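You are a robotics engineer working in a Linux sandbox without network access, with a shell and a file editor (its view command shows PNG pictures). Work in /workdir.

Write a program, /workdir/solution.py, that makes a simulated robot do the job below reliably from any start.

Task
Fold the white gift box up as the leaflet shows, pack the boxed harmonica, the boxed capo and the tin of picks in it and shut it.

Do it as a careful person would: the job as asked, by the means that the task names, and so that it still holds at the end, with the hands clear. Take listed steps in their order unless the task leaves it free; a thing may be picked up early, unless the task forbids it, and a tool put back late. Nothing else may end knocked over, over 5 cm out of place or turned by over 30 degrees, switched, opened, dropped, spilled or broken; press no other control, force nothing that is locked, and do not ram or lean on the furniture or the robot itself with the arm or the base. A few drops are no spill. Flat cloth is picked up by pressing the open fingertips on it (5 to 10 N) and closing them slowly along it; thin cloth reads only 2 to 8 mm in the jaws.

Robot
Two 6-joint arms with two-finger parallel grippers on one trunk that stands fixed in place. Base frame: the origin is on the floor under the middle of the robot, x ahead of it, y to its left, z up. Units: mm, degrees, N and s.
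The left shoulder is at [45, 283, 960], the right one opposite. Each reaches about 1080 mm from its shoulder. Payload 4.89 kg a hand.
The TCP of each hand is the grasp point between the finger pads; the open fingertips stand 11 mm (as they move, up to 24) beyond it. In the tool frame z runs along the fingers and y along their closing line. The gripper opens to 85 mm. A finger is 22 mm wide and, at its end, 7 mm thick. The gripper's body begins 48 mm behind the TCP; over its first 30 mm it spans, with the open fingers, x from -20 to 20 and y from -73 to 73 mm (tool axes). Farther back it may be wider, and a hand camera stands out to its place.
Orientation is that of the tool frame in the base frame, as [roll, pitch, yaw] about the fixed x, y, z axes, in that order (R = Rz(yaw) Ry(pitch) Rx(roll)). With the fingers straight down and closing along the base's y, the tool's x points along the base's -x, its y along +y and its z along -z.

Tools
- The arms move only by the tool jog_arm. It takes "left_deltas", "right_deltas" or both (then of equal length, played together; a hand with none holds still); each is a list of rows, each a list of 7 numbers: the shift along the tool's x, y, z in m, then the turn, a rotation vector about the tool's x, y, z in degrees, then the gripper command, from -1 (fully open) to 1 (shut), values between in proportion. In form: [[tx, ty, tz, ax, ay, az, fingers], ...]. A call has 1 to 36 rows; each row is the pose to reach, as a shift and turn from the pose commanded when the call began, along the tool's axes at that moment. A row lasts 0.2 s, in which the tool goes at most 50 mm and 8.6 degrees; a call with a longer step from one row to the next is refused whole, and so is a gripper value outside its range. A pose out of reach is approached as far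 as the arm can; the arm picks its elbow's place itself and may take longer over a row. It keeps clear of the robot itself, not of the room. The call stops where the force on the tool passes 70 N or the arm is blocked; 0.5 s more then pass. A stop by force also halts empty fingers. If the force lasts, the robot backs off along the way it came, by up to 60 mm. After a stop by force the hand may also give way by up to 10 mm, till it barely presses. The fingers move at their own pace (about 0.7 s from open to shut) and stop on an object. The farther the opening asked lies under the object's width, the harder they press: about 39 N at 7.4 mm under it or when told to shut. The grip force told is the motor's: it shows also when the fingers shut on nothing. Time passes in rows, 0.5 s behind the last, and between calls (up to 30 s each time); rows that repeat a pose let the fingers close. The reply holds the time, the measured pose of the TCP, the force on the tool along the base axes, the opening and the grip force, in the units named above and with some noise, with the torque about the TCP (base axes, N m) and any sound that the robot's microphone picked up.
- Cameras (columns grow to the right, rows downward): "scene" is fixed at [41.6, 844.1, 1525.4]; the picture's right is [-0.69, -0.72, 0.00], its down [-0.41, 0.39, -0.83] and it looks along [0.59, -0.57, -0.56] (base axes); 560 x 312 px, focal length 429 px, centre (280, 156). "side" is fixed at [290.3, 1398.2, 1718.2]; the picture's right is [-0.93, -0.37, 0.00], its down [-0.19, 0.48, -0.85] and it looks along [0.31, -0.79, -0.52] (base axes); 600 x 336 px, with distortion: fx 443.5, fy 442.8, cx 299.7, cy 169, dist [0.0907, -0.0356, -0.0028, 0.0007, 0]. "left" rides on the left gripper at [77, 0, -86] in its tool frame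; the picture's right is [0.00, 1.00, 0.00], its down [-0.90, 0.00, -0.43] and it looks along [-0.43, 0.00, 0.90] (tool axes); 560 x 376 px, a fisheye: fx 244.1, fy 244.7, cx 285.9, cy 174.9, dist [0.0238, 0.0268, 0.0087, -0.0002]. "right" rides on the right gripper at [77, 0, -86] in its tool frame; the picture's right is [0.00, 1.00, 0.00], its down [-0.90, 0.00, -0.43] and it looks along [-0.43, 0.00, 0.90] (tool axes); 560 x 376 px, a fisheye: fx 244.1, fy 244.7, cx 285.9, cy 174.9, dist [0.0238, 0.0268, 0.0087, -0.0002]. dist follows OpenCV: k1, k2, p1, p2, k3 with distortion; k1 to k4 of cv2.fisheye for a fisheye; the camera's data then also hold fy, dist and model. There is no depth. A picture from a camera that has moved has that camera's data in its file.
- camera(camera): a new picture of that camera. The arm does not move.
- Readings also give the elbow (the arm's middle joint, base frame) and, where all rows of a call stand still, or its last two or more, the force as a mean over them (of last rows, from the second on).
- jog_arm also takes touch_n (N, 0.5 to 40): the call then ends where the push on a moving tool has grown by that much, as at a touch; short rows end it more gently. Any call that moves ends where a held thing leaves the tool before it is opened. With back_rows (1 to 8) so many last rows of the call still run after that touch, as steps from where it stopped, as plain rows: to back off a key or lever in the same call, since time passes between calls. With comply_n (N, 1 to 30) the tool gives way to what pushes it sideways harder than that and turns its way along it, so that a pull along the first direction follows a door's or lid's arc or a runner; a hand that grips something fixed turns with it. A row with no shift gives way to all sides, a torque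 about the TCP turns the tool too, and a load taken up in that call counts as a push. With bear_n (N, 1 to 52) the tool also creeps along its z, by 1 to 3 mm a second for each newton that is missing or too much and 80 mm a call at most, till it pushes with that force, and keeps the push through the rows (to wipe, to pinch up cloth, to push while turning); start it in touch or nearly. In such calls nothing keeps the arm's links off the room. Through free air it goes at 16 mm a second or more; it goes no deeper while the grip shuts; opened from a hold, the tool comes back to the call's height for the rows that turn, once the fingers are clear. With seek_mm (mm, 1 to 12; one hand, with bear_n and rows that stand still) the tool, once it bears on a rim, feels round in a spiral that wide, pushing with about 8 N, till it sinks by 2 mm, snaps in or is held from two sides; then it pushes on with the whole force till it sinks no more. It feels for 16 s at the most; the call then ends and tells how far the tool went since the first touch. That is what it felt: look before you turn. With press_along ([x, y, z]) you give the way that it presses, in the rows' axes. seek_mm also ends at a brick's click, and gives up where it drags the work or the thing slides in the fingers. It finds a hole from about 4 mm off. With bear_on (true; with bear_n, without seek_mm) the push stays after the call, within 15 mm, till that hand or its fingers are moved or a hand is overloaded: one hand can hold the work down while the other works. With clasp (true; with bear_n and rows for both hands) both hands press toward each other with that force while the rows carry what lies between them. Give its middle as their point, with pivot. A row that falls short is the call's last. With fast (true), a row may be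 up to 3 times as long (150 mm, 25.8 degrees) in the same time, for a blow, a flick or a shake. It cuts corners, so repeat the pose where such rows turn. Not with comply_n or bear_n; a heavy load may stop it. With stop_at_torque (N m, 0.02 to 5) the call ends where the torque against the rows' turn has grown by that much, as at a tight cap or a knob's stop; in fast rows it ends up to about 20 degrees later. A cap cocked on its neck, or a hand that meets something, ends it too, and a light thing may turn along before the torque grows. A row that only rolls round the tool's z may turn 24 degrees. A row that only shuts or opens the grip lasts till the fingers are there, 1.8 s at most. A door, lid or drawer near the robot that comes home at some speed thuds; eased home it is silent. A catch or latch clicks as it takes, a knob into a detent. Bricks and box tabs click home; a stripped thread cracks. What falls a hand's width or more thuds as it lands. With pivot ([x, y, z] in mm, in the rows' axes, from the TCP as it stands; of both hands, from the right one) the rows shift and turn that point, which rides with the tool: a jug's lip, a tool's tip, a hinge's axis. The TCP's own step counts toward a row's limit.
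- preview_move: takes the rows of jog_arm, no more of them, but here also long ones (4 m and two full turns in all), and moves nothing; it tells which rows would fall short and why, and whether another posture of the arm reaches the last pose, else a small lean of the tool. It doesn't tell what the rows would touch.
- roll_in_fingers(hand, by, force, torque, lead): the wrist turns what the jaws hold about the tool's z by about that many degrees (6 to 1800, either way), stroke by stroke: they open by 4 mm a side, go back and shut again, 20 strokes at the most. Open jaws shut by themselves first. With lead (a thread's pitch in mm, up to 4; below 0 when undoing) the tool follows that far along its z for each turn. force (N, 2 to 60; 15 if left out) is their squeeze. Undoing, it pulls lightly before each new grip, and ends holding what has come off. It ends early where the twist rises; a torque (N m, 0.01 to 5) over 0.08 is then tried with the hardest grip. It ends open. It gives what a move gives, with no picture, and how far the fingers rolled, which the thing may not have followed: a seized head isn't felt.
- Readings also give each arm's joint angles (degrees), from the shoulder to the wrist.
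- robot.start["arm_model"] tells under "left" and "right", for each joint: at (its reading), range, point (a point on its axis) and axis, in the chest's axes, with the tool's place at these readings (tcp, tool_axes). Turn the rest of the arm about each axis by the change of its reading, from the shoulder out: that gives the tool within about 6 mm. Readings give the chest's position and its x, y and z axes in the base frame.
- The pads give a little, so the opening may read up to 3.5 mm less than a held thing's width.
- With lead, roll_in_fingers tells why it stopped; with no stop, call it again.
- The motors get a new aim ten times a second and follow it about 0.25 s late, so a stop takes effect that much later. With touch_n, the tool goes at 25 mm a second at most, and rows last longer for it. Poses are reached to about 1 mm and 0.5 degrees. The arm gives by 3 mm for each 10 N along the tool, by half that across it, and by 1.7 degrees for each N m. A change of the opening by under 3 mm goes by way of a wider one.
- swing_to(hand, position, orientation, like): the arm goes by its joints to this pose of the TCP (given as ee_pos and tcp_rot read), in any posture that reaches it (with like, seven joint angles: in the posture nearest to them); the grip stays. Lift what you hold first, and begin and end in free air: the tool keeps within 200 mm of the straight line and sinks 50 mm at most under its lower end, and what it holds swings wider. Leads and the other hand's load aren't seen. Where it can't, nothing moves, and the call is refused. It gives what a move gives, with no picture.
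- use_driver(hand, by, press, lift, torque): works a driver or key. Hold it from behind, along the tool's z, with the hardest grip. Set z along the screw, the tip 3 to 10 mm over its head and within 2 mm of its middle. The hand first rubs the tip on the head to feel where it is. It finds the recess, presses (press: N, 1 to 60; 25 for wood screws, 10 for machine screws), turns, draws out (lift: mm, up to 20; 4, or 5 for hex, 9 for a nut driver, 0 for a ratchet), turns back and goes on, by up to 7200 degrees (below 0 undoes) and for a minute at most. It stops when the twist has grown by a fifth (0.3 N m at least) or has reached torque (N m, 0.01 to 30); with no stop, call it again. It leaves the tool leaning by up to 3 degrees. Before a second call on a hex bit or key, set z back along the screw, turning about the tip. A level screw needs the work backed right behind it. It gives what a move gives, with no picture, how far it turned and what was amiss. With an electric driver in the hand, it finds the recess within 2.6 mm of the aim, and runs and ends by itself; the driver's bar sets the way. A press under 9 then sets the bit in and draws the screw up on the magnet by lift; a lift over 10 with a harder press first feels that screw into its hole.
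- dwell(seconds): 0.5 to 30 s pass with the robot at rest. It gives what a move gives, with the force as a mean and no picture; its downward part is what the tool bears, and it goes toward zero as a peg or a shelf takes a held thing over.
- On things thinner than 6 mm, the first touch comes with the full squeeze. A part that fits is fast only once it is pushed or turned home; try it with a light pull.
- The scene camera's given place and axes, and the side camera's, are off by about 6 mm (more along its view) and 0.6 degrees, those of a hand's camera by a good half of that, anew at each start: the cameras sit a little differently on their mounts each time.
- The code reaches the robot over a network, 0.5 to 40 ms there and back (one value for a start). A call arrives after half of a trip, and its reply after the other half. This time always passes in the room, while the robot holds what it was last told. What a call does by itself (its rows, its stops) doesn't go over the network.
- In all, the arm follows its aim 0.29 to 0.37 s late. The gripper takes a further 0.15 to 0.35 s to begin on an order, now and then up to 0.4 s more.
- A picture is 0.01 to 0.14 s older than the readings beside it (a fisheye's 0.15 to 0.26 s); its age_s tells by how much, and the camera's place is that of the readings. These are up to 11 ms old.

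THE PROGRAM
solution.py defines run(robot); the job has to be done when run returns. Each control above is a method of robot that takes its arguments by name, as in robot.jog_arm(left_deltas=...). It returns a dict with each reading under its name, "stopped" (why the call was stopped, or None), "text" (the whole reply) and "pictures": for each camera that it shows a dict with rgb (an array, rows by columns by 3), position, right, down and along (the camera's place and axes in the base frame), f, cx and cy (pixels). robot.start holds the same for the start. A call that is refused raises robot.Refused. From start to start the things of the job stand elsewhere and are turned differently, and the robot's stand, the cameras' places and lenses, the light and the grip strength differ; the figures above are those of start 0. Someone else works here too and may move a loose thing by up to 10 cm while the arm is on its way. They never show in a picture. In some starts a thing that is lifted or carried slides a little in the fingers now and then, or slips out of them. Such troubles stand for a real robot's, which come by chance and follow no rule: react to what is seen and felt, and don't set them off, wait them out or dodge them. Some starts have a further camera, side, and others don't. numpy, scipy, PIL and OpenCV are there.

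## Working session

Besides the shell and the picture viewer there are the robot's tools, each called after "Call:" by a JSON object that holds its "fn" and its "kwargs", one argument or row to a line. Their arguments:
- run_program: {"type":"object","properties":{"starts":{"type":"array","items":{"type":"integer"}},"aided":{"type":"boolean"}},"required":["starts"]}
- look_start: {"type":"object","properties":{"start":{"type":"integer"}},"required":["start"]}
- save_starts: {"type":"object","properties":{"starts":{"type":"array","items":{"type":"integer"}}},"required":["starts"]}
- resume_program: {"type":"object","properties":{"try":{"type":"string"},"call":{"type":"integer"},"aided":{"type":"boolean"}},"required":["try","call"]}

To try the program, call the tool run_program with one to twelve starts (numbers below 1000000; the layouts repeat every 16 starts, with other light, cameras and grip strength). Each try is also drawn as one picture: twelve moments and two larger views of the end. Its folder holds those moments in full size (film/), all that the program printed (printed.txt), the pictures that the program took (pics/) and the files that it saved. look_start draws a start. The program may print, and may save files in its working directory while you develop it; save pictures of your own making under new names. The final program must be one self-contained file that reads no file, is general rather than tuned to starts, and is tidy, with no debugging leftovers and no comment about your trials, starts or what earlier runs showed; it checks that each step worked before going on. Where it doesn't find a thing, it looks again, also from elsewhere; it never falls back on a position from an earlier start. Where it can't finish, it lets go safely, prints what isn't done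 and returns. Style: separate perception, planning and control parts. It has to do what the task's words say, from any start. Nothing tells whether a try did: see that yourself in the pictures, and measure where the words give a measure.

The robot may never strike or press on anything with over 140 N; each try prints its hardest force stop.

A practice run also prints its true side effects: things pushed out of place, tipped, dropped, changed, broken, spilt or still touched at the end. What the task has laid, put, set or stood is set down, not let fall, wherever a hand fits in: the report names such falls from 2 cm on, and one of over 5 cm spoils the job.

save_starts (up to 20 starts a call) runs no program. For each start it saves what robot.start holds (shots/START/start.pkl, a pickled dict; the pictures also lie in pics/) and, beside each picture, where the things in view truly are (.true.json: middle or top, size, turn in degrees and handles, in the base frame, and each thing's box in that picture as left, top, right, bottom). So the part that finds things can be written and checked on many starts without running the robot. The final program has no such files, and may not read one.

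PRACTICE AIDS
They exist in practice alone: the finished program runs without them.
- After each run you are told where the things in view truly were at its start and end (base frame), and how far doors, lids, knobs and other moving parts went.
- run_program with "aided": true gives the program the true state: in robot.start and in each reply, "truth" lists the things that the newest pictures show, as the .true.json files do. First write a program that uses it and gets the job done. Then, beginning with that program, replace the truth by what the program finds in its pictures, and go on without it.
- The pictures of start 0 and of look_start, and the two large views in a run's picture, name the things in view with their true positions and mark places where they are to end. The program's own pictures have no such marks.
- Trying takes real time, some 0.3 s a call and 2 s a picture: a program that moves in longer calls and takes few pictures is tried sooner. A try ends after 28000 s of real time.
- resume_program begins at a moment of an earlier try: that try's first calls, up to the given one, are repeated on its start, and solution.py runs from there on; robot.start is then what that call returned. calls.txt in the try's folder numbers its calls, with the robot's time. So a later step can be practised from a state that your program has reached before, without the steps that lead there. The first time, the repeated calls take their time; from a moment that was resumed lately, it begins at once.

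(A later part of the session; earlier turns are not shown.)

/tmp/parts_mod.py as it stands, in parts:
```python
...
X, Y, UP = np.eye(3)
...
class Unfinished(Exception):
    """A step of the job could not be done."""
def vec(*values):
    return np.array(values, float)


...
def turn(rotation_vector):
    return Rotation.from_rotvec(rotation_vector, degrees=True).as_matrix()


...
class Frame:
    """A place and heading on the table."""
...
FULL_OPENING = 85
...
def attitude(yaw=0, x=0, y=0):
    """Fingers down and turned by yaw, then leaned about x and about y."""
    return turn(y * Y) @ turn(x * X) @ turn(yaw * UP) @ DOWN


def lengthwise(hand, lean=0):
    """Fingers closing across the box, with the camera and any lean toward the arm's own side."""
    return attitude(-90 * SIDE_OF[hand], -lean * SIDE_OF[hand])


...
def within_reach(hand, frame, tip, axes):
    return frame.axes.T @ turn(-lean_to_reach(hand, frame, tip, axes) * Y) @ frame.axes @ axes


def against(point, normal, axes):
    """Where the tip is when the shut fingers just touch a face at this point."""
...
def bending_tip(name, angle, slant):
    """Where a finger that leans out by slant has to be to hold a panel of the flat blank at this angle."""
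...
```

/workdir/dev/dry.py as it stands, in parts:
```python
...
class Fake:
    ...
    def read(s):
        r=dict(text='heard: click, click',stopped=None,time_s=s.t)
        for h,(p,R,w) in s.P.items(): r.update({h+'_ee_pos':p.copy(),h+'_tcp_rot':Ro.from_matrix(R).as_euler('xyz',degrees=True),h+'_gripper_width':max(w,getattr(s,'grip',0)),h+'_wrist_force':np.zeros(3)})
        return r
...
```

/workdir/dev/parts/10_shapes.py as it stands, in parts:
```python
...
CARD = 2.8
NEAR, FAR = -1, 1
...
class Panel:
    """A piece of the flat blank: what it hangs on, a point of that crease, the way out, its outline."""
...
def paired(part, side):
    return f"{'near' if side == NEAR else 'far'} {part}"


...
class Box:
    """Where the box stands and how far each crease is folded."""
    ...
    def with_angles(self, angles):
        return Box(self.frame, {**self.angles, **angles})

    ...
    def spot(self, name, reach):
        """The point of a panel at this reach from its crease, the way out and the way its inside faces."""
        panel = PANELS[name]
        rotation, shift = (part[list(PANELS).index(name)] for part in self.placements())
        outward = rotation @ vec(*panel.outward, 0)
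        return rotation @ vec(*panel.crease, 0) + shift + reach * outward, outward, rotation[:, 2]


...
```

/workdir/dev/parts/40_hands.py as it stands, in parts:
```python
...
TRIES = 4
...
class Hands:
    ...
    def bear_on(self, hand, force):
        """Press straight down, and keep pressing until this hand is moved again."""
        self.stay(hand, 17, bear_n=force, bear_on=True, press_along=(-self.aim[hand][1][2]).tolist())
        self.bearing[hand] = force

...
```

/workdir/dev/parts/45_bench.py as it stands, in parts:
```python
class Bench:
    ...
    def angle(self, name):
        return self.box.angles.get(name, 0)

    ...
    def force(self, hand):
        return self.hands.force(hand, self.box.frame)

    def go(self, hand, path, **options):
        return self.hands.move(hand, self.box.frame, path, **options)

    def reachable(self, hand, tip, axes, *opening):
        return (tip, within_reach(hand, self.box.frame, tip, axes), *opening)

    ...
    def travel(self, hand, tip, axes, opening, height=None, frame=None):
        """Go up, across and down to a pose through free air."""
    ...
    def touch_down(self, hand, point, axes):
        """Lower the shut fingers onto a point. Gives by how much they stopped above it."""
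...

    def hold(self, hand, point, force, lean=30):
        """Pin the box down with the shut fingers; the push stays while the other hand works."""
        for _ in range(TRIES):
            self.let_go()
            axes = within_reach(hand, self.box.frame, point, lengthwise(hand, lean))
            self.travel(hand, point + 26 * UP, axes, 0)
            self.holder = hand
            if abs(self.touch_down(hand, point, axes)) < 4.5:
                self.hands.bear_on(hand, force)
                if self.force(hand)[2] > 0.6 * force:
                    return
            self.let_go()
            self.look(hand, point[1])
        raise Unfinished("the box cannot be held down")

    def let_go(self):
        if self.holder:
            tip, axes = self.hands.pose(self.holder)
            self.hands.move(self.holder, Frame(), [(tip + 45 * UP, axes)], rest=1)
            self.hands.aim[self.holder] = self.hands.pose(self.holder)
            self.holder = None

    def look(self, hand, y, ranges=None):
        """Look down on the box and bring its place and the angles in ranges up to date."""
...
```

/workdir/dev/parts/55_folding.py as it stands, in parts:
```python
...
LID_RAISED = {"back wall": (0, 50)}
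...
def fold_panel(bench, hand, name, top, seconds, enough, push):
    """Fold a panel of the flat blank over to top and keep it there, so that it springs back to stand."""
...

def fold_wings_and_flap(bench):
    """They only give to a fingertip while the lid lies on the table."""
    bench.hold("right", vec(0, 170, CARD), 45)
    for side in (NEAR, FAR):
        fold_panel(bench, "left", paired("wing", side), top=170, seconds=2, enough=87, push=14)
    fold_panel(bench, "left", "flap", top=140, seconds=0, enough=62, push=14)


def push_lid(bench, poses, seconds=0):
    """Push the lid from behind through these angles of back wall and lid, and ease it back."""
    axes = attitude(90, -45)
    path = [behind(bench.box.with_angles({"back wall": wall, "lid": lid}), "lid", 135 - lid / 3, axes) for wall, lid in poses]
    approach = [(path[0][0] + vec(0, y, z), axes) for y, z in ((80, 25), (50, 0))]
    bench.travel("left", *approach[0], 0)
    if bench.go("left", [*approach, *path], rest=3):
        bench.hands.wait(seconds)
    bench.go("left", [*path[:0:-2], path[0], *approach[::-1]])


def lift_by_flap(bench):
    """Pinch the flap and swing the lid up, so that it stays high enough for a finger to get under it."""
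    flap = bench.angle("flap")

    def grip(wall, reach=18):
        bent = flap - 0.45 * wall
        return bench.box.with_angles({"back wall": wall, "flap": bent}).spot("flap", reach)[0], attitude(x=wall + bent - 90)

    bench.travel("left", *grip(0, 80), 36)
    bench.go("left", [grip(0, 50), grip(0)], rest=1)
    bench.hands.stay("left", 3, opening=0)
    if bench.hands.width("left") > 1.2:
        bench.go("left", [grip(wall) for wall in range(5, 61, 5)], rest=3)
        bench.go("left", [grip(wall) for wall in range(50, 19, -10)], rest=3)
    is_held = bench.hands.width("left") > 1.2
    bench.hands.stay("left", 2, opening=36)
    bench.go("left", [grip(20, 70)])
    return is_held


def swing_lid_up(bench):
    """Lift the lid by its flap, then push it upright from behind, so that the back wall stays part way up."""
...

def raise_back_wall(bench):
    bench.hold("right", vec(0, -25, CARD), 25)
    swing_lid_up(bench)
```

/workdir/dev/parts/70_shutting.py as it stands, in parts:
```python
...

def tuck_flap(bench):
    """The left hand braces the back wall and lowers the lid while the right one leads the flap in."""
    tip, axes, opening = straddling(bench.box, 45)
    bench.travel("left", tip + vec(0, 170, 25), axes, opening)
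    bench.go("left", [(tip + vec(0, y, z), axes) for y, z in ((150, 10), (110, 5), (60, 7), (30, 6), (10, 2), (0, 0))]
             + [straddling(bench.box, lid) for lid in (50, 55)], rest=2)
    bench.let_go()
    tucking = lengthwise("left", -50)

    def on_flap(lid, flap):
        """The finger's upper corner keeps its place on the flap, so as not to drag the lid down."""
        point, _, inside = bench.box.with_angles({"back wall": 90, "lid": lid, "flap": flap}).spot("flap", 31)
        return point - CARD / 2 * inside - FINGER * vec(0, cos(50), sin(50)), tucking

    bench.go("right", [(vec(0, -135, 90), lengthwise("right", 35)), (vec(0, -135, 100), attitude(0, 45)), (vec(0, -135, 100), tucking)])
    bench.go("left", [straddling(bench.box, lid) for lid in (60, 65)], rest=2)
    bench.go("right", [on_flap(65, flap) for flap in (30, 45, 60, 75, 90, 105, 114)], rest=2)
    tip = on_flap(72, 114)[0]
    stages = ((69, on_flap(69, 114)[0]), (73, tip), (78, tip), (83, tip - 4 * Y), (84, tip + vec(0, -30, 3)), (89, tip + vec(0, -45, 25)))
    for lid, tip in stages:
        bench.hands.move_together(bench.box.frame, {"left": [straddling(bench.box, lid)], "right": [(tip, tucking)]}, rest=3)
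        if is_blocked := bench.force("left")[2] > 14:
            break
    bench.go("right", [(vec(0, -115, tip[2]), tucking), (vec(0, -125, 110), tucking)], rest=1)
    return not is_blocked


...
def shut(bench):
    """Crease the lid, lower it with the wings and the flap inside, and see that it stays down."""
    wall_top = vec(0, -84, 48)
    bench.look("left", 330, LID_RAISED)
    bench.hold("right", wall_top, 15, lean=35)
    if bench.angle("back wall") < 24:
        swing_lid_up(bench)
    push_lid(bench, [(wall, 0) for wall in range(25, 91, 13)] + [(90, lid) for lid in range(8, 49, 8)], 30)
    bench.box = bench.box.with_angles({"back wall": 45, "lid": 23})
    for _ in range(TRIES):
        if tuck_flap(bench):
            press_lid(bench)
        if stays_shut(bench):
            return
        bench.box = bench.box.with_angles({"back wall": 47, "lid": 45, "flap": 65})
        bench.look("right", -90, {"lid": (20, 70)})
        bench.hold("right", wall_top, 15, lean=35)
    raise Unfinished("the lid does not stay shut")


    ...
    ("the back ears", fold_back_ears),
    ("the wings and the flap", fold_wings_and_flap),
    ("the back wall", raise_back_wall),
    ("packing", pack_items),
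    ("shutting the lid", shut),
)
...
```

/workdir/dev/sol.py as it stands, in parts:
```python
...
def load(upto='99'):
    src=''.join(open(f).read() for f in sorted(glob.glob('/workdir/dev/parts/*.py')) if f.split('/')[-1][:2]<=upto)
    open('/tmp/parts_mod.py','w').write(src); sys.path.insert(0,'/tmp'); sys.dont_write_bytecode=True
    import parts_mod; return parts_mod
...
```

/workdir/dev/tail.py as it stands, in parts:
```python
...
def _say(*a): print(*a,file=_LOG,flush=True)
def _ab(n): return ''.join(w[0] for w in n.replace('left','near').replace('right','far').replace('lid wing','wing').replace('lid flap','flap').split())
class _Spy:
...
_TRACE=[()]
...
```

View /workdir/dev/leaflet_views.png

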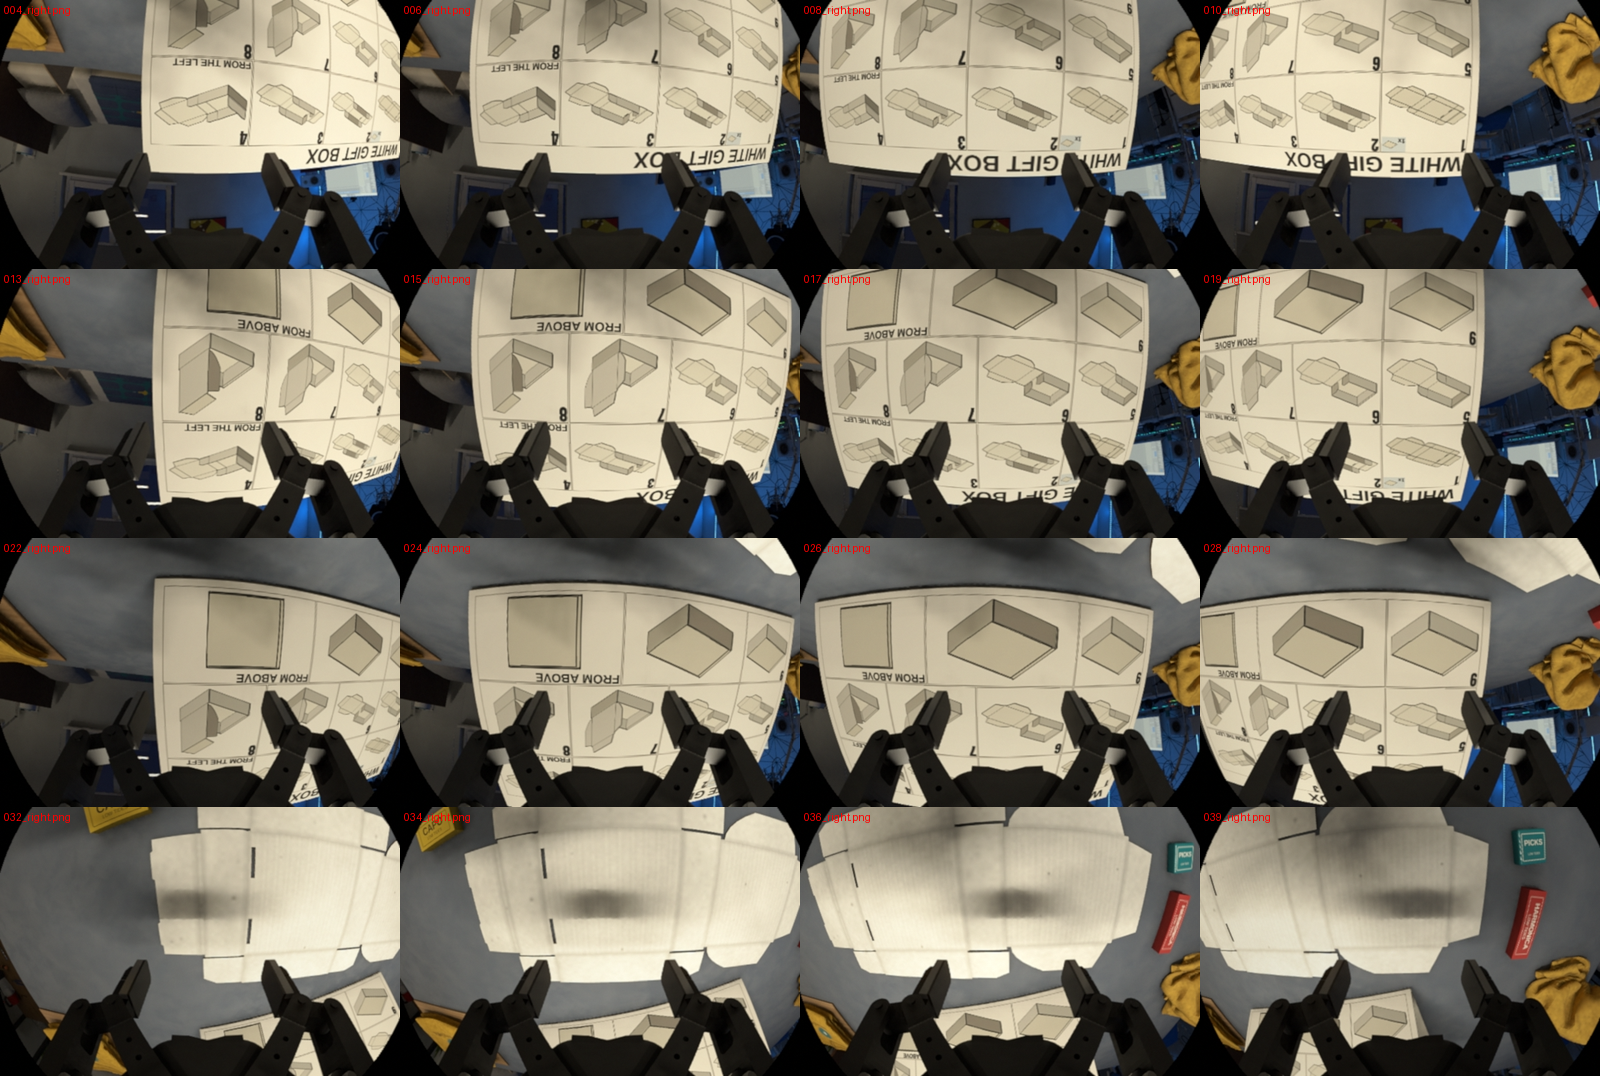

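```bash
cd /workdir && cp -r dev/parts dev/parts_v3
cat dev/parts/10_shapes.py; sed -n '/^def attitude/,/^def lean_to_reach/p;/^def against/,/^def ear_tip/p;/^def behind/,/^def straddling/p;/^def lid_summit/,/^$/p' dev/parts/30_planning.py
```

```text
# ---------------------------------------------------------------------------- shapes

CARD = 2.8
NEAR, FAR = -1, 1
FRONT, BACK = -1, 1
MIDDLE = vec(0, 74, 0)  # of the flat blank


@dataclass(frozen=True)
class Panel:
    """A piece of the flat blank: what it hangs on, a point of that crease, the way out, its outline."""

    parent: str
    crease: tuple
    outward: tuple
    outline: tuple


def paired(part, side):
    return f"{'near' if side == NEAR else 'far'} {part}"


def ear_of(side, end):
    return paired("front ear" if end == FRONT else "back ear", side)


def blank_panels():
    def symmetric(*half):
        return (*half, *((-x, y) for x, y in half[::-1]))

    panels = {
        "floor": Panel("", (0, 0), (0, 1), symmetric((81.5, -86.5), (81.5, 86.5))),
        "front wall": Panel("floor", (0, -86.5), (0, -1), symmetric((81, -86.5), (81, -139.5))),
        "wall top": Panel("front wall", (0, -139.5), (0, -1), symmetric((79, -139.5), (79, -146.3))),
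        "inner wall": Panel("wall top", (0, -146.3), (0, -1), symmetric(
            (77, -146.3), (74.5, -196), (60, -196), (60, -199), (27, -199), (27, -196))),
        "back wall": Panel("floor", (0, 86.5), (0, 1), symmetric((79.7, 86.5), (79.7, 139.7))),
        "lid": Panel("back wall", (0, 139.7), (0, 1), symmetric((77, 139.7), (77, 302.8))),
        "flap": Panel("lid", (0, 302.8), (0, 1), symmetric((71, 302.8), (60, 347))),
    }
    wing = ((77, 147.5), (86, 149.5), (96, 156), (107, 170), (121, 195), (121, 279), (77, 296))
    ear = ((83, 83), (131, 83), (131, 125), (121.5, 142.7), (83, 142.7))
    for side in (NEAR, FAR):
        panels[paired("side", side)] = Panel("floor", (81.5 * side, 0), (side, 0), tuple(
            (x * side, y) for x, y in ((81.5, -83), (132.7, -83), (132.7, 83), (81.5, 83))))
        panels[paired("wing", side)] = Panel("lid", (77 * side, 237), (side, 0), tuple((x * side, y) for x, y in wing))
        for end in (FRONT, BACK):
            panels[ear_of(side, end)] = Panel(paired("side", side), (106.5 * side, 83 * end), (0, end), tuple(
                (x * side, y * end) for x, y in ear))
    return panels


PANELS = blank_panels()


LATCHED = {"front wall": 89.6, "wall top": 79, "inner wall": 100,
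           "near side": 89, "far side": 89, "near front ear": 90, "far front ear": 90}


def lineage(name):
    """The panel and all that it hangs on."""
    return [name, *lineage(PANELS[name].parent)] if name else []


@dataclass
class Box:
    """Where the box stands and how far each crease is folded."""

    frame: Frame
    angles: dict = field(default_factory=dict)
    _placements: tuple = field(default=None, repr=False)

    def with_angles(self, angles):
        return Box(self.frame, {**self.angles, **angles})

    def loose_creases(self):
        """Those that are bent and that the front wall's tabs do not keep in place."""
        is_latched = LATCHED.items() <= self.angles.items()
        return [name for name, angle in self.angles.items() if abs(angle) > 4 and not (is_latched and name in LATCHED)]

    def placements(self):
        """For each panel, the rotation and shift that take it from the flat blank into the box frame."""
        if self._placements is None:
            placed = {"": (np.eye(3), CARD / 2 * UP)}
            for name, panel in PANELS.items():
                rotation, shift = placed[panel.parent]
                (x, y), crease = panel.outward, vec(*panel.crease, 0)
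                fold = turn(self.angles.get(name, 0) * vec(y, -x, 0))
                placed[name] = rotation @ fold, shift + rotation @ (crease - fold @ crease)
            self._placements = tuple(map(np.array, zip(*map(placed.get, PANELS))))
        return self._placements

    def place(self, numbers, points):
        """Where these points of the flat blank are, each on the panel of its number."""
        rotations, shifts = self.placements()
        return np.einsum("nij,nj->ni", rotations[numbers], points) + shifts[numbers]

    def spot(self, name, reach):
        """The point of a panel at this reach from its crease, the way out and the way its inside faces."""
        panel = PANELS[name]
        rotation, shift = (part[list(PANELS).index(name)] for part in self.placements())
        outward = rotation @ vec(*panel.outward, 0)
        return rotation @ vec(*panel.crease, 0) + shift + reach * outward, outward, rotation[:, 2]


@dataclass(frozen=True)
class Item:
    """A thing to pack: its width, length and height, and the colour of its wrapping."""

    name: str
    size: tuple
    hue: float
    hue_range: float
    saturation: float


HARMONICA = Item("harmonica", (31, 105, 21), 357, 20, 0.3)
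CAPO = Item("capo", (36, 75, 18), 50, 20, 0.38)
TIN = Item("tin of picks", (44, 44, 17), 166, 36, 0.12)
ITEMS = (TIN, HARMONICA, CAPO)


def attitude(yaw=0, x=0, y=0):
    """Fingers down and turned by yaw, then leaned about x and about y."""
    return turn(y * Y) @ turn(x * X) @ turn(yaw * UP) @ DOWN


def lengthwise(hand, lean=0):
    """Fingers closing across the box, with the camera and any lean toward the arm's own side."""
    return attitude(-90 * SIDE_OF[hand], -lean * SIDE_OF[hand])


def heading(axes):
    """The yaw of an attitude."""
    return np.degrees(np.arctan2(-axes[1, 0], -axes[0, 0]))


def spare_reach(hand, tip, axes):
    """How much farther the arm could stretch at this pose in the base frame."""
    side, fingers = SIDE_OF[hand], axes[:, 2]
    wrist = tip - 266 * fingers - vec(60, 420 * side, 960)
    heading = np.degrees(np.arctan2(wrist[1], wrist[0]) + side * np.arcsin(134 / np.hypot(*wrist[:2])))
    ahead = vec(cos(heading), sin(heading), 0)
    wrist = wrist - 100 * unit(np.cross(fingers, np.cross(UP, ahead)))
    return 817 - np.hypot(wrist @ ahead, wrist[2])


def lean_to_reach(hand, frame, tip, axes):
def against(point, normal, axes):
    """Where the tip is when the shut fingers just touch a face at this point."""
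    corners = np.array([(x, side * y, z) for x in (-FINGER, FINGER) for side in (-1, 1)
                        for y, z in ((6.5, 0), (11, -6))]) @ axes.T
    heights = corners @ normal
    weights = np.exp(heights.min() - heights)
    contact = weights @ corners / weights.sum()
    return point - contact + normal * (contact @ normal - heights.min())


def behind(box, name, reach, axes):
def behind(box, name, reach, axes):
    """The pose at which the shut fingers touch a panel's outside."""
    """The pose at which the shut fingers touch a panel's outside."""
    point, _, inside = box.spot(name, reach)
    point, _, inside = box.spot(name, reach)
    return against(point - CARD / 2 * inside, -inside, axes), axes
    return against(point - CARD / 2 * inside, -inside, axes), axes




def finger_length(opening):
def finger_length(opening):
    """How far the fingers end beyond the TCP."""
    """How far the fingers end beyond the TCP."""
    return 11 + 57 * (np.sqrt(1 - (opening / 114 - 0.1045) ** 2) - 0.766)
    return 11 + 57 * (np.sqrt(1 - (opening / 114 - 0.1045) ** 2) - 0.766)




def length_of(name):
def length_of(name):
    panel = PANELS[name]
    panel = PANELS[name]
    return max((np.array(panel.outline) - panel.crease) @ panel.outward)
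    return max((np.array(panel.outline) - panel.crease) @ panel.outward)




def bending_tip(name, angle, slant):
def bending_tip(name, angle, slant):
    """Where a finger that leans out by slant has to be to hold a panel of the flat blank at this angle."""
    """Where a finger that leans out by slant has to be to hold a panel of the flat blank at this angle."""
    crease, out, _ = Box(Frame()).spot(name, 0)
    crease, out, _ = Box(Frame()).spot(name, 0)
    way, outside = out * cos(angle) + UP * sin(angle), out * sin(angle) - UP * cos(angle)
    way, outside = out * cos(angle) + UP * sin(angle), out * sin(angle) - UP * cos(angle)
    shaft, face = out * sin(slant) + UP * cos(slant), out * cos(slant) - UP * sin(slant)
    shaft, face = out * sin(slant) + UP * cos(slant), out * cos(slant) - UP * sin(slant)
    if angle <= 90 - slant:
    if angle <= 90 - slant:
        corner = crease + (length_of(name) - 1.5) * way + CARD / 2 * outside - 10 * shaft
        corner = crease + (length_of(name) - 1.5) * way + CARD / 2 * outside - 10 * shaft
    else:
    else:
        corner = crease + (length_of(name) - 9) * way + CARD / 2 * outside + UP
        corner = crease + (length_of(name) - 9) * way + CARD / 2 * outside + UP
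    tip = corner + FINGER * face
    tip = corner + FINGER * face
    return tip if slant > 20 else np.maximum(tip, vec(-np.inf, -np.inf, 4.4))
    return tip if slant > 20 else np.maximum(tip, vec(-np.inf, -np.inf, 4.4))




def ear_tip(side, end, angle, axes):
def ear_tip(side, end, angle, axes):
    """Where the fingers have to be to hold the ear of a standing side at this angle."""
    way, outside = vec(-side * sin(angle), end * cos(angle), 0), vec(side * cos(angle), end * sin(angle), 0)
    girth = np.abs(outside @ axes) @ vec(FINGER, 8.5, 0)
    return vec(81.5 * side, 83 * end, 7.5) + 34 * way + (CARD / 2 + girth) * outside


def front_angles(wall, roll):
    """The front wall at this angle, with the inner wall rolled by that much over its two creases."""
    return {"front wall": wall, "wall top": 0.55 * roll, "inner wall": 0.45 * roll}


def rolling_pad(box, wall, roll):
    """Where the end of an upright finger has to be to hold the front like that."""
    box = box.with_angles(front_angles(wall, roll))
    if wall + roll > 90:
        return behind(box, "inner wall", 36, DOWN)[0]
    edge, _, inside = box.spot("inner wall", 48)
    return np.maximum(edge - CARD / 2 * inside - vec(0, 11, 18), vec(-np.inf, -np.inf, 1.5))


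def pad_at(end, point, opening, axes=DOWN):
    """The pose of the hand whose finger toward the box's front or back ends at this point."""
    return point + axes @ vec(0, -end * opening / 2, TIP - finger_length(opening)), axes, opening


def straddling(box, lid, opening=80):
def lid_summit(box):
    """The highest point of the lid with its wings and flap."""
    points = box.place(BLANK.panel, BLANK.point)
    return points[points[:, 2].argmax()]
```

```bash
cd /workdir && grep -n "^def \|^class " dev/parts/20_seeing.py | tr '\n' ';' | cut -c1-1500; echo; sed -n '/^def track_box/,/^def [a-z]*_[a-z]*(pictures, [a-z]*=/p' dev/parts/20_seeing.py | head -75
```

```text
9:class Picture:;45:def sampled(image, pixels):;51:def level_grid(xs, ys, height):;55:class Blank:;89:def white_spots(picture, points):;96:def find_blank(pictures, heights=TABLE_HEIGHTS):;119:class Edges:;198:class Fit:;210:def fit_edges(pictures, model, spread, reaches, names=PANELS):;232:def calibrate(pictures, frame, height_spread):;245:def search_frame(box, pictures, names, span):;263:def lit_area(box, picture):;277:def search_angles(box, pictures, ranges, names):;294:def track_box(box, pictures, ranges, span=0):;313:def table_colour(pictures, blank):;321:class Table:;381:class Sighting:;392:def coloured_patches(picture, item):;402:def find_item(picture, item, level):;428:def best_sighting(pictures, item, level):;

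def track_box(box, pictures, ranges, span=0):
    """Find the box anew. The creases in ranges may lie anywhere in theirs; the others have moved little."""
    def refined(box, creases, reaches, names):
        def model(values):
            angles = {name: box.angles[name] + change for name, change in zip(creases, values[3:])}
            return Box(box.frame.moved(*values[:3]), {**box.angles, **angles})

        return fit_edges(pictures, model, [4, 4, 1.5] + [2] * len(creases), reaches, names)

    carried = [name for name in PANELS if set(ranges) & set(lineage(name))]
    steady = [name for name in PANELS if name not in carried]
    if span:
        box = search_frame(box, pictures, steady, span)
    box = refined(box, [], (9, 5), steady).box
    if ranges:
        box = search_angles(box, pictures, ranges, carried)
    return refined(box, sorted({*box.loose_creases(), *ranges}), (5, 3, 2), PANELS)


def table_colour(pictures, blank):
    """The colour that a camera gives to the grey table around the blank."""
    points = blank.frame.to_base((BLANK.point + 25 * BLANK.outward)[BLANK.is_cut])
    colours = np.concatenate([sampled(picture.raw, picture.project(points[None]))[0] for picture in pictures])
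    colours = colours[colours.mean(axis=1) > 50]
    return np.median(colours, axis=0) if len(colours) else GREY


class Table:
    """Where the table top is bare, and where its near edge runs."""

    CELL = 4
    XS, YS = np.arange(400, 1200, CELL), np.arange(-700, 700, CELL)

    def __init__(self, pictures, blank):
        self.height = blank.frame.z
        self.grid = grid = level_grid(self.XS, self.YS, self.height)
        covered = (BLANK.panel_at(blank.frame.from_base(grid)) >= 0).astype(np.uint8)
        around = (cv2.dilate(covered, np.ones((31, 31))) > cv2.dilate(covered, np.ones((7, 7)))) & (grid[..., 0] > blank.frame.x)
        bare_votes, other_votes = np.zeros((2, *covered.shape))
        for picture in pictures:
            colours = cv2.blur(sampled(picture.rgb, picture.project(grid)), (2, 2))
            light = colours.mean(axis=2)
            tint = colours / (light[..., None] + 1)
            steep = picture.position[2] - self.height > 0.6 * np.linalg.norm(grid - picture.position, axis=2)
            shown = cv2.erode(((light > 42) & steep).astype(np.uint8), np.ones((3, 3))) > 0
            if (around & shown).sum() > 300:
                bare = np.linalg.norm(tint - np.median(tint[around & shown], axis=0), axis=2) < 0.09
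                bare &= light < min(1.45 * np.median(light[around & shown]), 0.93 * picture.light.max())
                bare_votes += bare & shown
                other_votes += ~bare & shown
        self.bare = bare_votes > 0.4 * other_votes
        self.other = (other_votes > 0) & ~self.bare & (covered == 0)

    def near_edge(self):
        """The x of the edge that faces the robot, or None."""
        starts = [self.XS[row] - self.CELL / 2
                  for bare, other in zip(self.bare.T, self.other.T) for row in range(6, len(bare) - 8)
                  if bare[row:row + 8].all() and other[row - 6:row].all() and not bare[:row].sum() > 10]
        return float(np.median(starts)) if len(starts) > 20 else None

    def things_besides(self, sightings, edge):
        """Points of the table that are taken by anything but the blank and these items."""
        other = cv2.morphologyEx(self.other.astype(np.uint8), cv2.MORPH_OPEN, np.ones((5, 5))) > 0
        return self.grid[other & ~self._under(sightings, 20) & (self.grid[..., 0] > edge + 10)]

    def room_without(self, gone, added):
        """A function that tells how far points are from anything but bare table, after some items have moved."""
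        bare = (self.bare | self._under(gone, 12)) & ~self._under(added, 0)
        room = cv2.distanceTransform(bare.astype(np.uint8), cv2.DIST_L2, 5) * self.CELL

        def room_at(points):
            cells = np.clip((points - self.grid[0, 0])[:, :2] / self.CELL, 0, np.subtract(room.shape, 1))
            return room[tuple(np.round(cells).astype(int).T)]

        return room_at
```

```bash
cd /workdir && sed -n '55,88p;119,196p;263,292p' dev/parts/20_seeing.py; sed -n '/^def within_reach/,/^$/p' dev/parts/30_planning.py; for d in runs/070_*; do python3 -c "
import pickle,sys,os
p='$d/state6.pkl'
if os.path.exists(p): n,s=pickle.load(open(p,'rb')); print('$d',n,[round(float(v)) for v in s['frame']])"; done
```

```text
class Blank:
    """The flat blank as a map of its panels and as points along their rims."""

    CORNER = vec(-150, -220)

    def __init__(self):
        self.map = np.full((590, 300), -1, np.int16)
        for number, panel in enumerate(PANELS.values()):
            cv2.fillPoly(self.map, [np.round((panel.outline - self.CORNER) * 16).astype(np.int32)], number, shift=4)
        rims = [(number, *rim) for number, panel in enumerate(PANELS.values()) for rim in self._rim(panel)]
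        self.panel, self.point, self.outward = map(np.array, zip(*rims))
        beyond = self.point[:, None] + self.outward[:, None] * vec(2, 4, 7)[:, None]
        self.is_cut = (self.panel_at(beyond) < 0).all(axis=1)

    def panel_at(self, points):
        """The number of the panel at each point, or -1."""
        cells = np.round(np.clip(points[..., :2] - self.CORNER, 0, (299, 589))).astype(int)
        return self.map[cells[..., 1], cells[..., 0]]

    @staticmethod
    def _rim(panel):
        corners = np.array([(*corner, 0) for corner in panel.outline], float)
        following = np.roll(corners, -1, axis=0)
        winding = np.sign(np.cross(corners, following)[:, 2].sum())
        for start, end in zip(corners, following):
            length = np.linalg.norm(end - start)
            along, count = (end - start) / length, int((length - 2) // 5)
            for place in length / 2 + 5 * (np.arange(count) - (count - 1) / 2):
                yield start + place * along, winding * np.cross(along, UP)


BLANK = Blank()


class Edges:
    """The rims of a box that a picture should show.

    Card that faces up is lighter than standing card or the table. So each rim has a polarity:
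    1 where the light falls across it, -1 where it rises, 0 where only the colour may change.
    """

    def __init__(self, box, picture, names=PANELS):
        self.picture = picture
        rotations, shifts = box.placements()
        eyes = np.einsum("pij,pi->pj", rotations, box.frame.from_base(picture.position) - shifts)
        faces = np.vstack([rotations[:, :, 2] * np.sign(eyes[:, 2:]), np.zeros(3)])  # the last is the background
        chosen = np.flatnonzero(np.isin(BLANK.panel, [list(PANELS).index(name) for name in names]))
        panel, outward, is_cut = BLANK.panel[chosen], BLANK.outward[chosen], BLANK.is_cut[chosen]
        sight = unit(eyes[panel] - BLANK.point[chosen])
        to_face = np.outer(np.sign(sight[:, 2]), UP) * CARD / 2
        aside = unit(np.cross(np.cross(UP, outward), sight)) * np.sign(sight[:, 2:])

        def first_met(points):
            """The first other panel on the line of sight through each point, and whether it lies before the point."""
            ends = np.einsum("pij,pni->pnj", rotations, box.place(panel, points) - shifts[:, None])
            share = eyes[:, 2:] / (eyes[:, 2:] - ends[..., 2] + 1e-9)
            numbers = np.arange(len(PANELS))[:, None]
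            met = BLANK.panel_at(eyes[:, None] + share[..., None] * (ends - eyes[:, None])) == numbers
            share = np.where(met & (share > 0) & (numbers != panel), share, np.inf)
            return np.where(np.isinf(share.min(axis=0)), -1, share.argmin(axis=0)), share.min(axis=0) < 0.99

        rim = BLANK.point[chosen] + to_face
        hidden = first_met(rim - 3 * outward - aside)[1]
        next_to, beyond = (first_met(rim + distance * aside)[0] for distance in (3, 6))
        contrast = np.maximum(faces[panel, 2], 0) - np.maximum(faces[beyond, 2], 0)
        polarity = np.sign(contrast) * (np.abs(contrast) > 0.45)
        shows_cut = (sight * outward).sum(axis=1) > 0
        rim -= 2 * to_face * (shows_cut & is_cut & (polarity < 1))[:, None]
        in_corner = ~is_cut & (beyond >= 0) & (sight[:, 2] > 0)
        rim += 3 * outward * (in_corner * np.where(polarity > 0, -1, 0))[:, None]
        distinct = (next_to == beyond) & ((faces[panel] * faces[beyond]).sum(axis=1) < 0.8)
        keep = ~hidden & distinct & (np.abs(sight[:, 2]) > 0.1) & ~(in_corner & (polarity < 1))
        self.panel, self.flat, self.polarity = panel[keep], rim[keep], polarity[keep]
        self.weight = np.where(in_corner | (polarity == 0), 0.25, 0.5)[keep]
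        self.start = self.pixels(box)
        along = self.pixels(box, np.cross(outward[keep], UP)) - self.start
        across = unit(along[:, ::-1] * (1, -1))
        self.across = across * np.sign((across * (self.pixels(box, aside[keep]) - self.start)).sum(axis=1))[:, None]

    def pixels(self, box, offset=0):
        return self.picture.project(box.frame.to_base(box.place(self.panel, self.flat + offset)))

    def steepness(self, reach):
        """The offsets in pixels across the rims, and how sharply the picture changes at each; 0 on the black hands."""
        offsets = np.arange(-reach - 4, reach + 4.1, 0.5)
        if not len(self.panel):
            return offsets[8:-8], np.zeros((0, len(offsets) - 16))
        colours = sampled(self.picture.rgb, self.start[:, None] + self.across[:, None] * offsets[:, None])
        light, polarity = colours.mean(axis=2), self.polarity[:, None]
        fall, tint = (-4 * gaussian_filter1d(channel, 1.6, axis=1, order=1)[:, 8:-8]
                      for channel in (light, colours[..., 0] - colours[..., 2]))
        sides = np.array([np.maximum(light[:, :-16], light[:, 4:-12]), np.minimum(light[:, 12:-4], light[:, 16:])])
        plausible = (sides.min(axis=0) > np.maximum(0.2 * sides.max(axis=0), 36)) & (sides.max(axis=0) > 55 + 35 * np.abs(polarity))
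        change = np.where(polarity == 0, np.hypot(fall, 1.5 * tint), polarity * fall)
        return offsets[8:-8], plausible * (np.maximum(change, 0) / (light.max(axis=1, keepdims=True) + 20) + 1e-3)

    def search(self, reach):
        """Find each rim in the picture, within this many pixels."""
        offsets, steep = self.steepness(reach + 0.5)
        offsets, before, peak, after = offsets[1:-1], steep[:, :-2], steep[:, 1:-1], steep[:, 2:]
        is_peak = (peak > 0.06) & (peak >= before) & (peak >= after) & (np.minimum(before, after) > 0)
        merit = is_peak * (np.minimum(peak, 0.25) * (1 - 0.5 * (offsets / reach) ** 2) + 0.3 * peak)
        best = np.arange(len(merit)), merit.argmax(axis=1)
        self.found, self.in_view = is_peak[best], (peak > 0).any(axis=1)
        self.offset = (offsets + 0.25 * (after - before) / np.maximum(2 * peak - before - after, 1e-6))[best]
        return self

    def misses(self, box, bloom):
        """How many pixels the found rims lie outside of those of this box."""
        return (self.offset - bloom * self.polarity - ((self.pixels(box) - self.start) * self.across).sum(axis=1))[self.found]


def lit_area(box, picture):
    """A picture of how far the card that the camera would see faces up."""
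    rotations, shifts = box.placements()
    points = box.place(BLANK.panel, BLANK.point)
    pixels = np.round(picture.project(box.frame.to_base(points))).astype(np.int32)
    eye = box.frame.from_base(picture.position)
    lit = np.zeros(picture.light.shape, np.float32)
    for number in sorted(range(len(PANELS)), key=lambda number: points[BLANK.panel == number, 2].mean()):
        normal = rotations[number, :, 2]
        facing_up = normal[2] * np.sign(normal @ (eye - shifts[number]))
        cv2.fillPoly(lit, [pixels[BLANK.panel == number]], float(np.clip(2 * facing_up - 0.6, 0, 1)))
    return lit


def search_angles(box, pictures, ranges, names):
    """The box with the creases at the angles that best explain the light areas and the named panels' rims."""
    whiteness = [np.clip(4 * (picture.rgb.min(axis=2) / GREY - 1.12), -1, 1) * (picture.light > 40) for picture in pictures]

    def score(candidate):
        steep = np.concatenate([Edges(candidate, picture, names).steepness(1.5)[1].max(axis=1) for picture in pictures])
        areas = sum((lit_area(candidate, picture) * white).sum() for picture, white in zip(pictures, whiteness))
        return np.clip(steep, 0, 0.2).sum() / (len(steep) + 15) + areas / 8000

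    def best_of(choices):
        return max((box.with_angles(dict(zip(ranges, angles))) for angles in product(*choices)), key=score)

    step = 2 if len(ranges) == 1 else 5
    box = best_of(np.arange(low, high + 1, step) for low, high in ranges.values())
    return best_of(box.angles[name] + np.arange(1 - step, step) for name in ranges)

def within_reach(hand, frame, tip, axes):
    return frame.axes.T @ turn(-lean_to_reach(hand, frame, tip, axes) * Y) @ frame.axes @ axes

runs/070_start1003 147 [723, -78, 740, -2]
runs/070_start1004 162 [670, -80, 740, -1]
runs/070_start1008 148 [773, -75, 740, -1]
runs/070_start1011 158 [670, -78, 740, -1]
runs/070_start1017 138 [775, -74, 740, 1]
runs/070_start1043 171 [671, -77, 740, 0]
runs/070_start1048 146 [720, -74, 740, -1]
runs/070_start1056 154 [773, -76, 740, -1]
runs/070_start1057 146 [821, -74, 740, -1]
runs/070_start1090 146 [719, -79, 740, 0]
runs/070_start1091 159 [670, -79, 740, 0]
```

```bash
cd /workdir && python3 - <<'E'
p='dev/parts/10_shapes.py'; s=open(p).read()
s=s.replace('''"floor": Panel("", (0, 0), (0, 1),''','''"floor": Panel("", (0, 86.5), (0, -1),''')
s=s.replace('''"back wall": Panel("floor",''','''"back wall": Panel("",''')
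s=s.replace('''    """A piece of the flat blank: what it hangs on, a point of that crease, the way out, its outline."""
''','''    """A piece of the flat blank: what it hangs on, a point of that crease, the way out, its outline.

    The floor and the back wall hang on nothing: the crease between them stays on the table.
    """
''')
open(p,'w').write(s)

p='dev/parts/55_folding.py'; s=open(p).read()
a=s.index('def fold_wings_and_flap'); b=s.index('def push_lid'); c=s.index('def lift_by_flap')
push=s[b:c]
s=s[:a]+'''def raise_back_wall(bench):
    """Swing the lid upright by the wing that overhangs the table's edge; it springs back part of the way."""
    axes, under = attitude(x=-20, y=-50), bending_tip("near wing", 0, 50)
    crease = Box(Frame()).spot("back wall", 0)[0]

    def pose(angle, inward):
        return crease + turn(angle * X) @ (under - crease) + inward * X, axes

    for _ in range(TRIES):
        angles = np.arange(max(bench.angle("back wall") - 12, 0), 106, 7)
        bench.travel("left", *pose(angles[0], -16), 0)
        bench.go("left", [pose(angle, min(angle, 14)) for angle in angles], speed=100, rest=3)
        bench.go("left", [pose(angle, inward) for angle, inward in ((90, 14), (70, 14), (50, 14), (35, 14), (20, 14), (20, -25))])
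        bench.box = bench.box.with_angles({"back wall": 34})
        bench.look("left", 330, LID_RAISED)
        if bench.angle("back wall") >= 25:
            return
    raise Unfinished("the back wall does not come up")


def fold_wings_and_flap(bench):
    """They only give to a fingertip while the lid is pinned to the table, so the box is rocked onto it for the time."""
    bench.let_go()
    raised, axes = bench.angle("back wall"), lengthwise("right", 22)
    arc = [bench.box.with_angles({"back wall": wall}).spot("lid", 30) for wall in np.linspace(raised + 12, 4, 7)]
    arc = [bench.reachable("right", against(point + CARD / 2 * inside, inside, axes), axes) for point, _, inside in arc]
    bench.travel("right", *arc[0], 0)
    bench.go("right", arc, speed=50)
    bench.box = bench.box.with_angles({"floor": raised, "back wall": 0})
    try:
        if not bench.press("right", vec(0, 170, CARD), arc[-1][1], 45):
            raise Unfinished("the lid cannot be held down")
        bench.look("left", 290, {"floor": (10, 50)})
        for side in (NEAR, FAR):
            fold_panel(bench, "left", paired("wing", side), top=170, seconds=2, enough=87, push=14)
        fold_panel(bench, "left", "flap", top=132, seconds=0, enough=56, push=14)
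    finally:
        bench.travel("left", vec(0, 400, 220), lengthwise("left"), FULL_OPENING)
        bench.go("right", arc[::-1], speed=50)
        bench.box, bench.holder = bench.box.with_angles({"floor": 0, "back wall": raised}), None
    bench.look("left", 330, LID_RAISED)


'''
open(p,'w').write(s)

p='dev/parts/70_shutting.py'; s=open(p).read()
s=s.replace('def tuck_flap(bench):',push+'def tuck_flap(bench):')
s=s.replace('''    if bench.angle("back wall") < 24:
        swing_lid_up(bench)
    push_lid(bench, [(wall, 0) for wall in range(25, 91, 13)] + [(90, lid) for lid in range(8, 49, 8)], 30)
''','''    walls = np.linspace(np.clip(bench.angle("back wall") - 9, 8, 25), 90, 6)
    push_lid(bench, [(wall, 0) for wall in walls] + [(90, lid) for lid in range(8, 49, 8)], 30)
''')
s=s.replace('''    ("the wings and the flap", fold_wings_and_flap),
    ("the back wall", raise_back_wall),
''','''    ("the back wall", raise_back_wall),
    ("the wings and the flap", fold_wings_and_flap),
''')
open(p,'w').write(s)

p='dev/parts/45_bench.py'; s=open(p).read()
old=s[s.index('    def hold('):s.index('    def let_go(')]
s=s.replace(old,'''    def press(self, hand, point, axes, force):
        """Lower the shut fingers onto a point and bear on it; the push stays while the other hand works."""
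        self.holder = hand
        if abs(self.touch_down(hand, point, axes)) < 4.5:
            self.hands.bear_on(hand, force)
        return hand in self.hands.bearing and self.force(hand)[2] > 0.6 * force

    def hold(self, hand, point, force, lean=30):
        """Pin the box down at this point."""
        for _ in range(TRIES):
            self.let_go()
            axes = within_reach(hand, self.box.frame, point, lengthwise(hand, lean))
            self.travel(hand, point + 26 * UP, axes, 0)
            if self.press(hand, point, axes, force):
                return
            self.let_go()
            self.look(hand, point[1])
        raise Unfinished("the box cannot be held down")

''')
open(p,'w').write(s)
p='dev/tail.py'; s=open(p).read()
s=s.replace("def _ab(n): return ''","def _ab(n): return 'FLOOR' if n=='floor' else ''")
open(p,'w').write(s)
E
grep -n '"floor"\|\.parent' dev/parts/*.py | cut -c1-170
cat > dev/x2.py <<'E'
_TRACE[0]=('scene',)
E
X=x2.py dev/b 070_start1004,070_start1057 6 7; cat dev/l
```

```text
dev/parts/10_shapes.py:35:        "floor": Panel("", (0, 86.5), (0, -1), symmetric((81.5, -86.5), (81.5, 86.5))),
dev/parts/10_shapes.py:36:        "front wall": Panel("floor", (0, -86.5), (0, -1), symmetric((81, -86.5), (81, -139.5))),
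dev/parts/10_shapes.py:47:        panels[paired("side", side)] = Panel("floor", (81.5 * side, 0), (side, 0), tuple(
dev/parts/10_shapes.py:65:    return [name, *lineage(PANELS[name].parent)] if name else []
dev/parts/10_shapes.py:89:                rotation, shift = placed[panel.parent]
dev/parts/55_folding.py:63:        bench.box = bench.box.with_angles({ear: SPLAY for ear, panel in PANELS.items() if panel.parent == name})
dev/parts/55_folding.py:220:    bench.box = bench.box.with_angles({"floor": raised, "back wall": 0})
dev/parts/55_folding.py:224:        bench.look("left", 290, {"floor": (10, 50)})
dev/parts/55_folding.py:231:        bench.box, bench.holder = bench.box.with_angles({"floor": 0, "back wall": raised}), None
resume /workdir/runs/070_start1004 step 6 call 162
resume /workdir/runs/070_start1057 step 6 call 146
#!/bin/bash
# l RUN [from] : compact log, truth on the same line
cat /workdir/runs/$1*/log.txt | sed -e ':a;N;$!ba;s/\n      T/ ‖/g' | sed -E 's/ (nbe|fbe|nfe|ffe)=-?[0-9]+\b( |$)/ /g; s/ (nbe|fbe|nfe|ffe)=-?[0-9]+\b( |$)/ /g; s/, 741.0//; s/\.0([],)])/\1/g; s/stopped in row [0-9]+ \((left|right) hand\)://; s/  +/ /g' | cut -c1-${W:-190} | tail -n +${2:-1}
```

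Call:
{"fn": "resume_program", "kwargs": {
  "try": "070_start1004",
  "call": 162,
  "aided": true
}}

```text
start 1004: the program ran to its end; ended at 534 s after 104 calls; force stops 0; side effects: none; picture: runs/075_start1004/film.png
truly, at the start (base frame, mm): white gift box middle [770.0, -162.0, 741.0], turned 8.0 degrees; boxed harmonica middle [624.0, 323.0, 750.0], turned -177.0 degrees; white gift box inside top [770.0, -160.0, 743.0], turned 8.0 degrees; boxed capo middle [677.0, -499.0, 749.0], turned -8.0 degrees; tin of picks middle [790.0, 259.0, 748.0], turned -103.0 degrees; white gift box lid flap middle [725.0, 160.0, 741.0], turned to -0.0 degrees (shut 90.0, open 0.0); white gift box left side middle [663.0, -176.0, 741.0], turned to -0.0 degrees (shut 90.0, open 0.0); white gift box left front ear middle [678.0, -288.0, 741.0], turned to -0.0 degrees (shut 90.0, open 0.0); white gift box lid middle [739.0, 58.0, 741.0], turned to 0.0 degrees (shut 90.0, open 0.0); white gift box left back ear middle [647.0, -65.0, 741.0], turned to 0.0 degrees (shut 90.0, open 0.0); white gift box left lid wing middle [642.0, 48.0, 741.0], turned to 0.0 degrees (shut 90.0, open 0.0); white gift box right lid wing middle [836.0, 74.0, 741.0], turned to 0.0 degrees (shut 90.0, open 0.0); white gift box front wall middle [785.0, -274.0, 741.0], turned to -0.0 degrees (shut 90.0, open 0.0); white gift box wall top middle [789.0, -303.0, 741.0], turned to -0.0 degrees (shut 90.0, open 0.0); yellow t-shirt middle [950.0, 444.0, 775.0], its own corners (two of the hem, then the upper outer ends) [[945.0, 363.0, 742.0], [927.0, 439.0, 741.0], [1048.0, 460.0, 741.0], [877.0, 383.0, 743.0]], the middle of its top edge [1002.0, 536.0, 742.0], 17% lying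 open; white gift box inner wall middle [793.0, -332.0, 741.0], turned to -0.0 degrees (shut 90.0, open 0.0)
truly, at the end (base frame, mm): white gift box middle [672.0, -79.0, 741.0], turned 0.0 degrees; boxed harmonica middle [626.0, 385.0, 750.0], turned -177.0 degrees; white gift box inside top [672.0, -77.0, 743.0], turned 0.0 degrees; boxed capo middle [677.0, -499.0, 749.0], turned -8.0 degrees; tin of picks middle [896.0, 242.0, 748.0], turned -104.0 degrees; white gift box back wall middle [673.0, 32.0, 753.0], turned to 25.0 degrees (shut 90.0, open 0.0); white gift box right back ear middle [725.0, 5.0, 769.0], turned to 88.5 degrees (shut 90.0, open 0.0); white gift box left back ear middle [620.0, 8.0, 769.0], turned to 83.1 degrees (shut 90.0, open 0.0); white gift box lid middle [673.0, 130.0, 799.0], turned to 0.0 degrees (shut 90.0, open 0.0); white gift box right lid wing middle [749.0, 124.0, 819.0], turned to 93.6 degrees (shut 90.0, open 0.0); white gift box lid flap middle [674.0, 202.0, 855.0], turned to 67.0 degrees (shut 90.0, open 0.0); white gift box left lid wing middle [598.0, 124.0, 819.0], turned to 95.8 degrees (shut 90.0, open 0.0); white gift box right side middle [754.0, -79.0, 768.0], turned to 88.7 degrees (shut 90.0, open 0.0); white gift box left side middle [590.0, -79.0, 768.0], turned to 88.7 degrees (shut 90.0, open 0.0); white gift box inner wall middle [672.0, -159.0, 770.0], turned to 100.3 degrees (shut 90.0, open 0.0); white gift box wall top middle [672.0, -163.0, 795.0], turned to 78.8 degrees (shut 90.0, open 0.0)
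truly, parts that move: white gift box lid flap turns from 90 (shut) to 0 (open) degrees: -0 at the start, -0 to 127.6 on the way, 67 at the end; white gift box left side turns from 90 (shut) to 0 (open) degrees: -0 at the start, -0 to 151.3 on the way, 88.7 at the end; white gift box left front ear turns from 90 (shut) to 0 (open) degrees: -0 at the start, -47 to 152.6 on the way, 89.6 at the end; white gift box lid turns from 90 (shut) to 0 (open) degrees: 0 at the start, -0.5 to 15.8 on the way, 0 at the end; white gift box left back ear turns from 90 (shut) to 0 (open) degrees: 0 at the start, -47 to 157.2 on the way, 83.1 at the end; white gift box left lid wing turns from 90 (shut) to 0 (open) degrees: 0 at the start, 0 to 168 on the way, 95.8 at the end; white gift box right lid wing turns from 90 (shut) to 0 (open) degrees: 0 at the start, 0 to 164.5 on the way, 93.6 at the end; white gift box front wall turns from 90 (shut) to 0 (open) degrees: -0 at the start, -0.1 to 90.6 on the way, 89.6 at the end
OK 6:432s 7:534s
```

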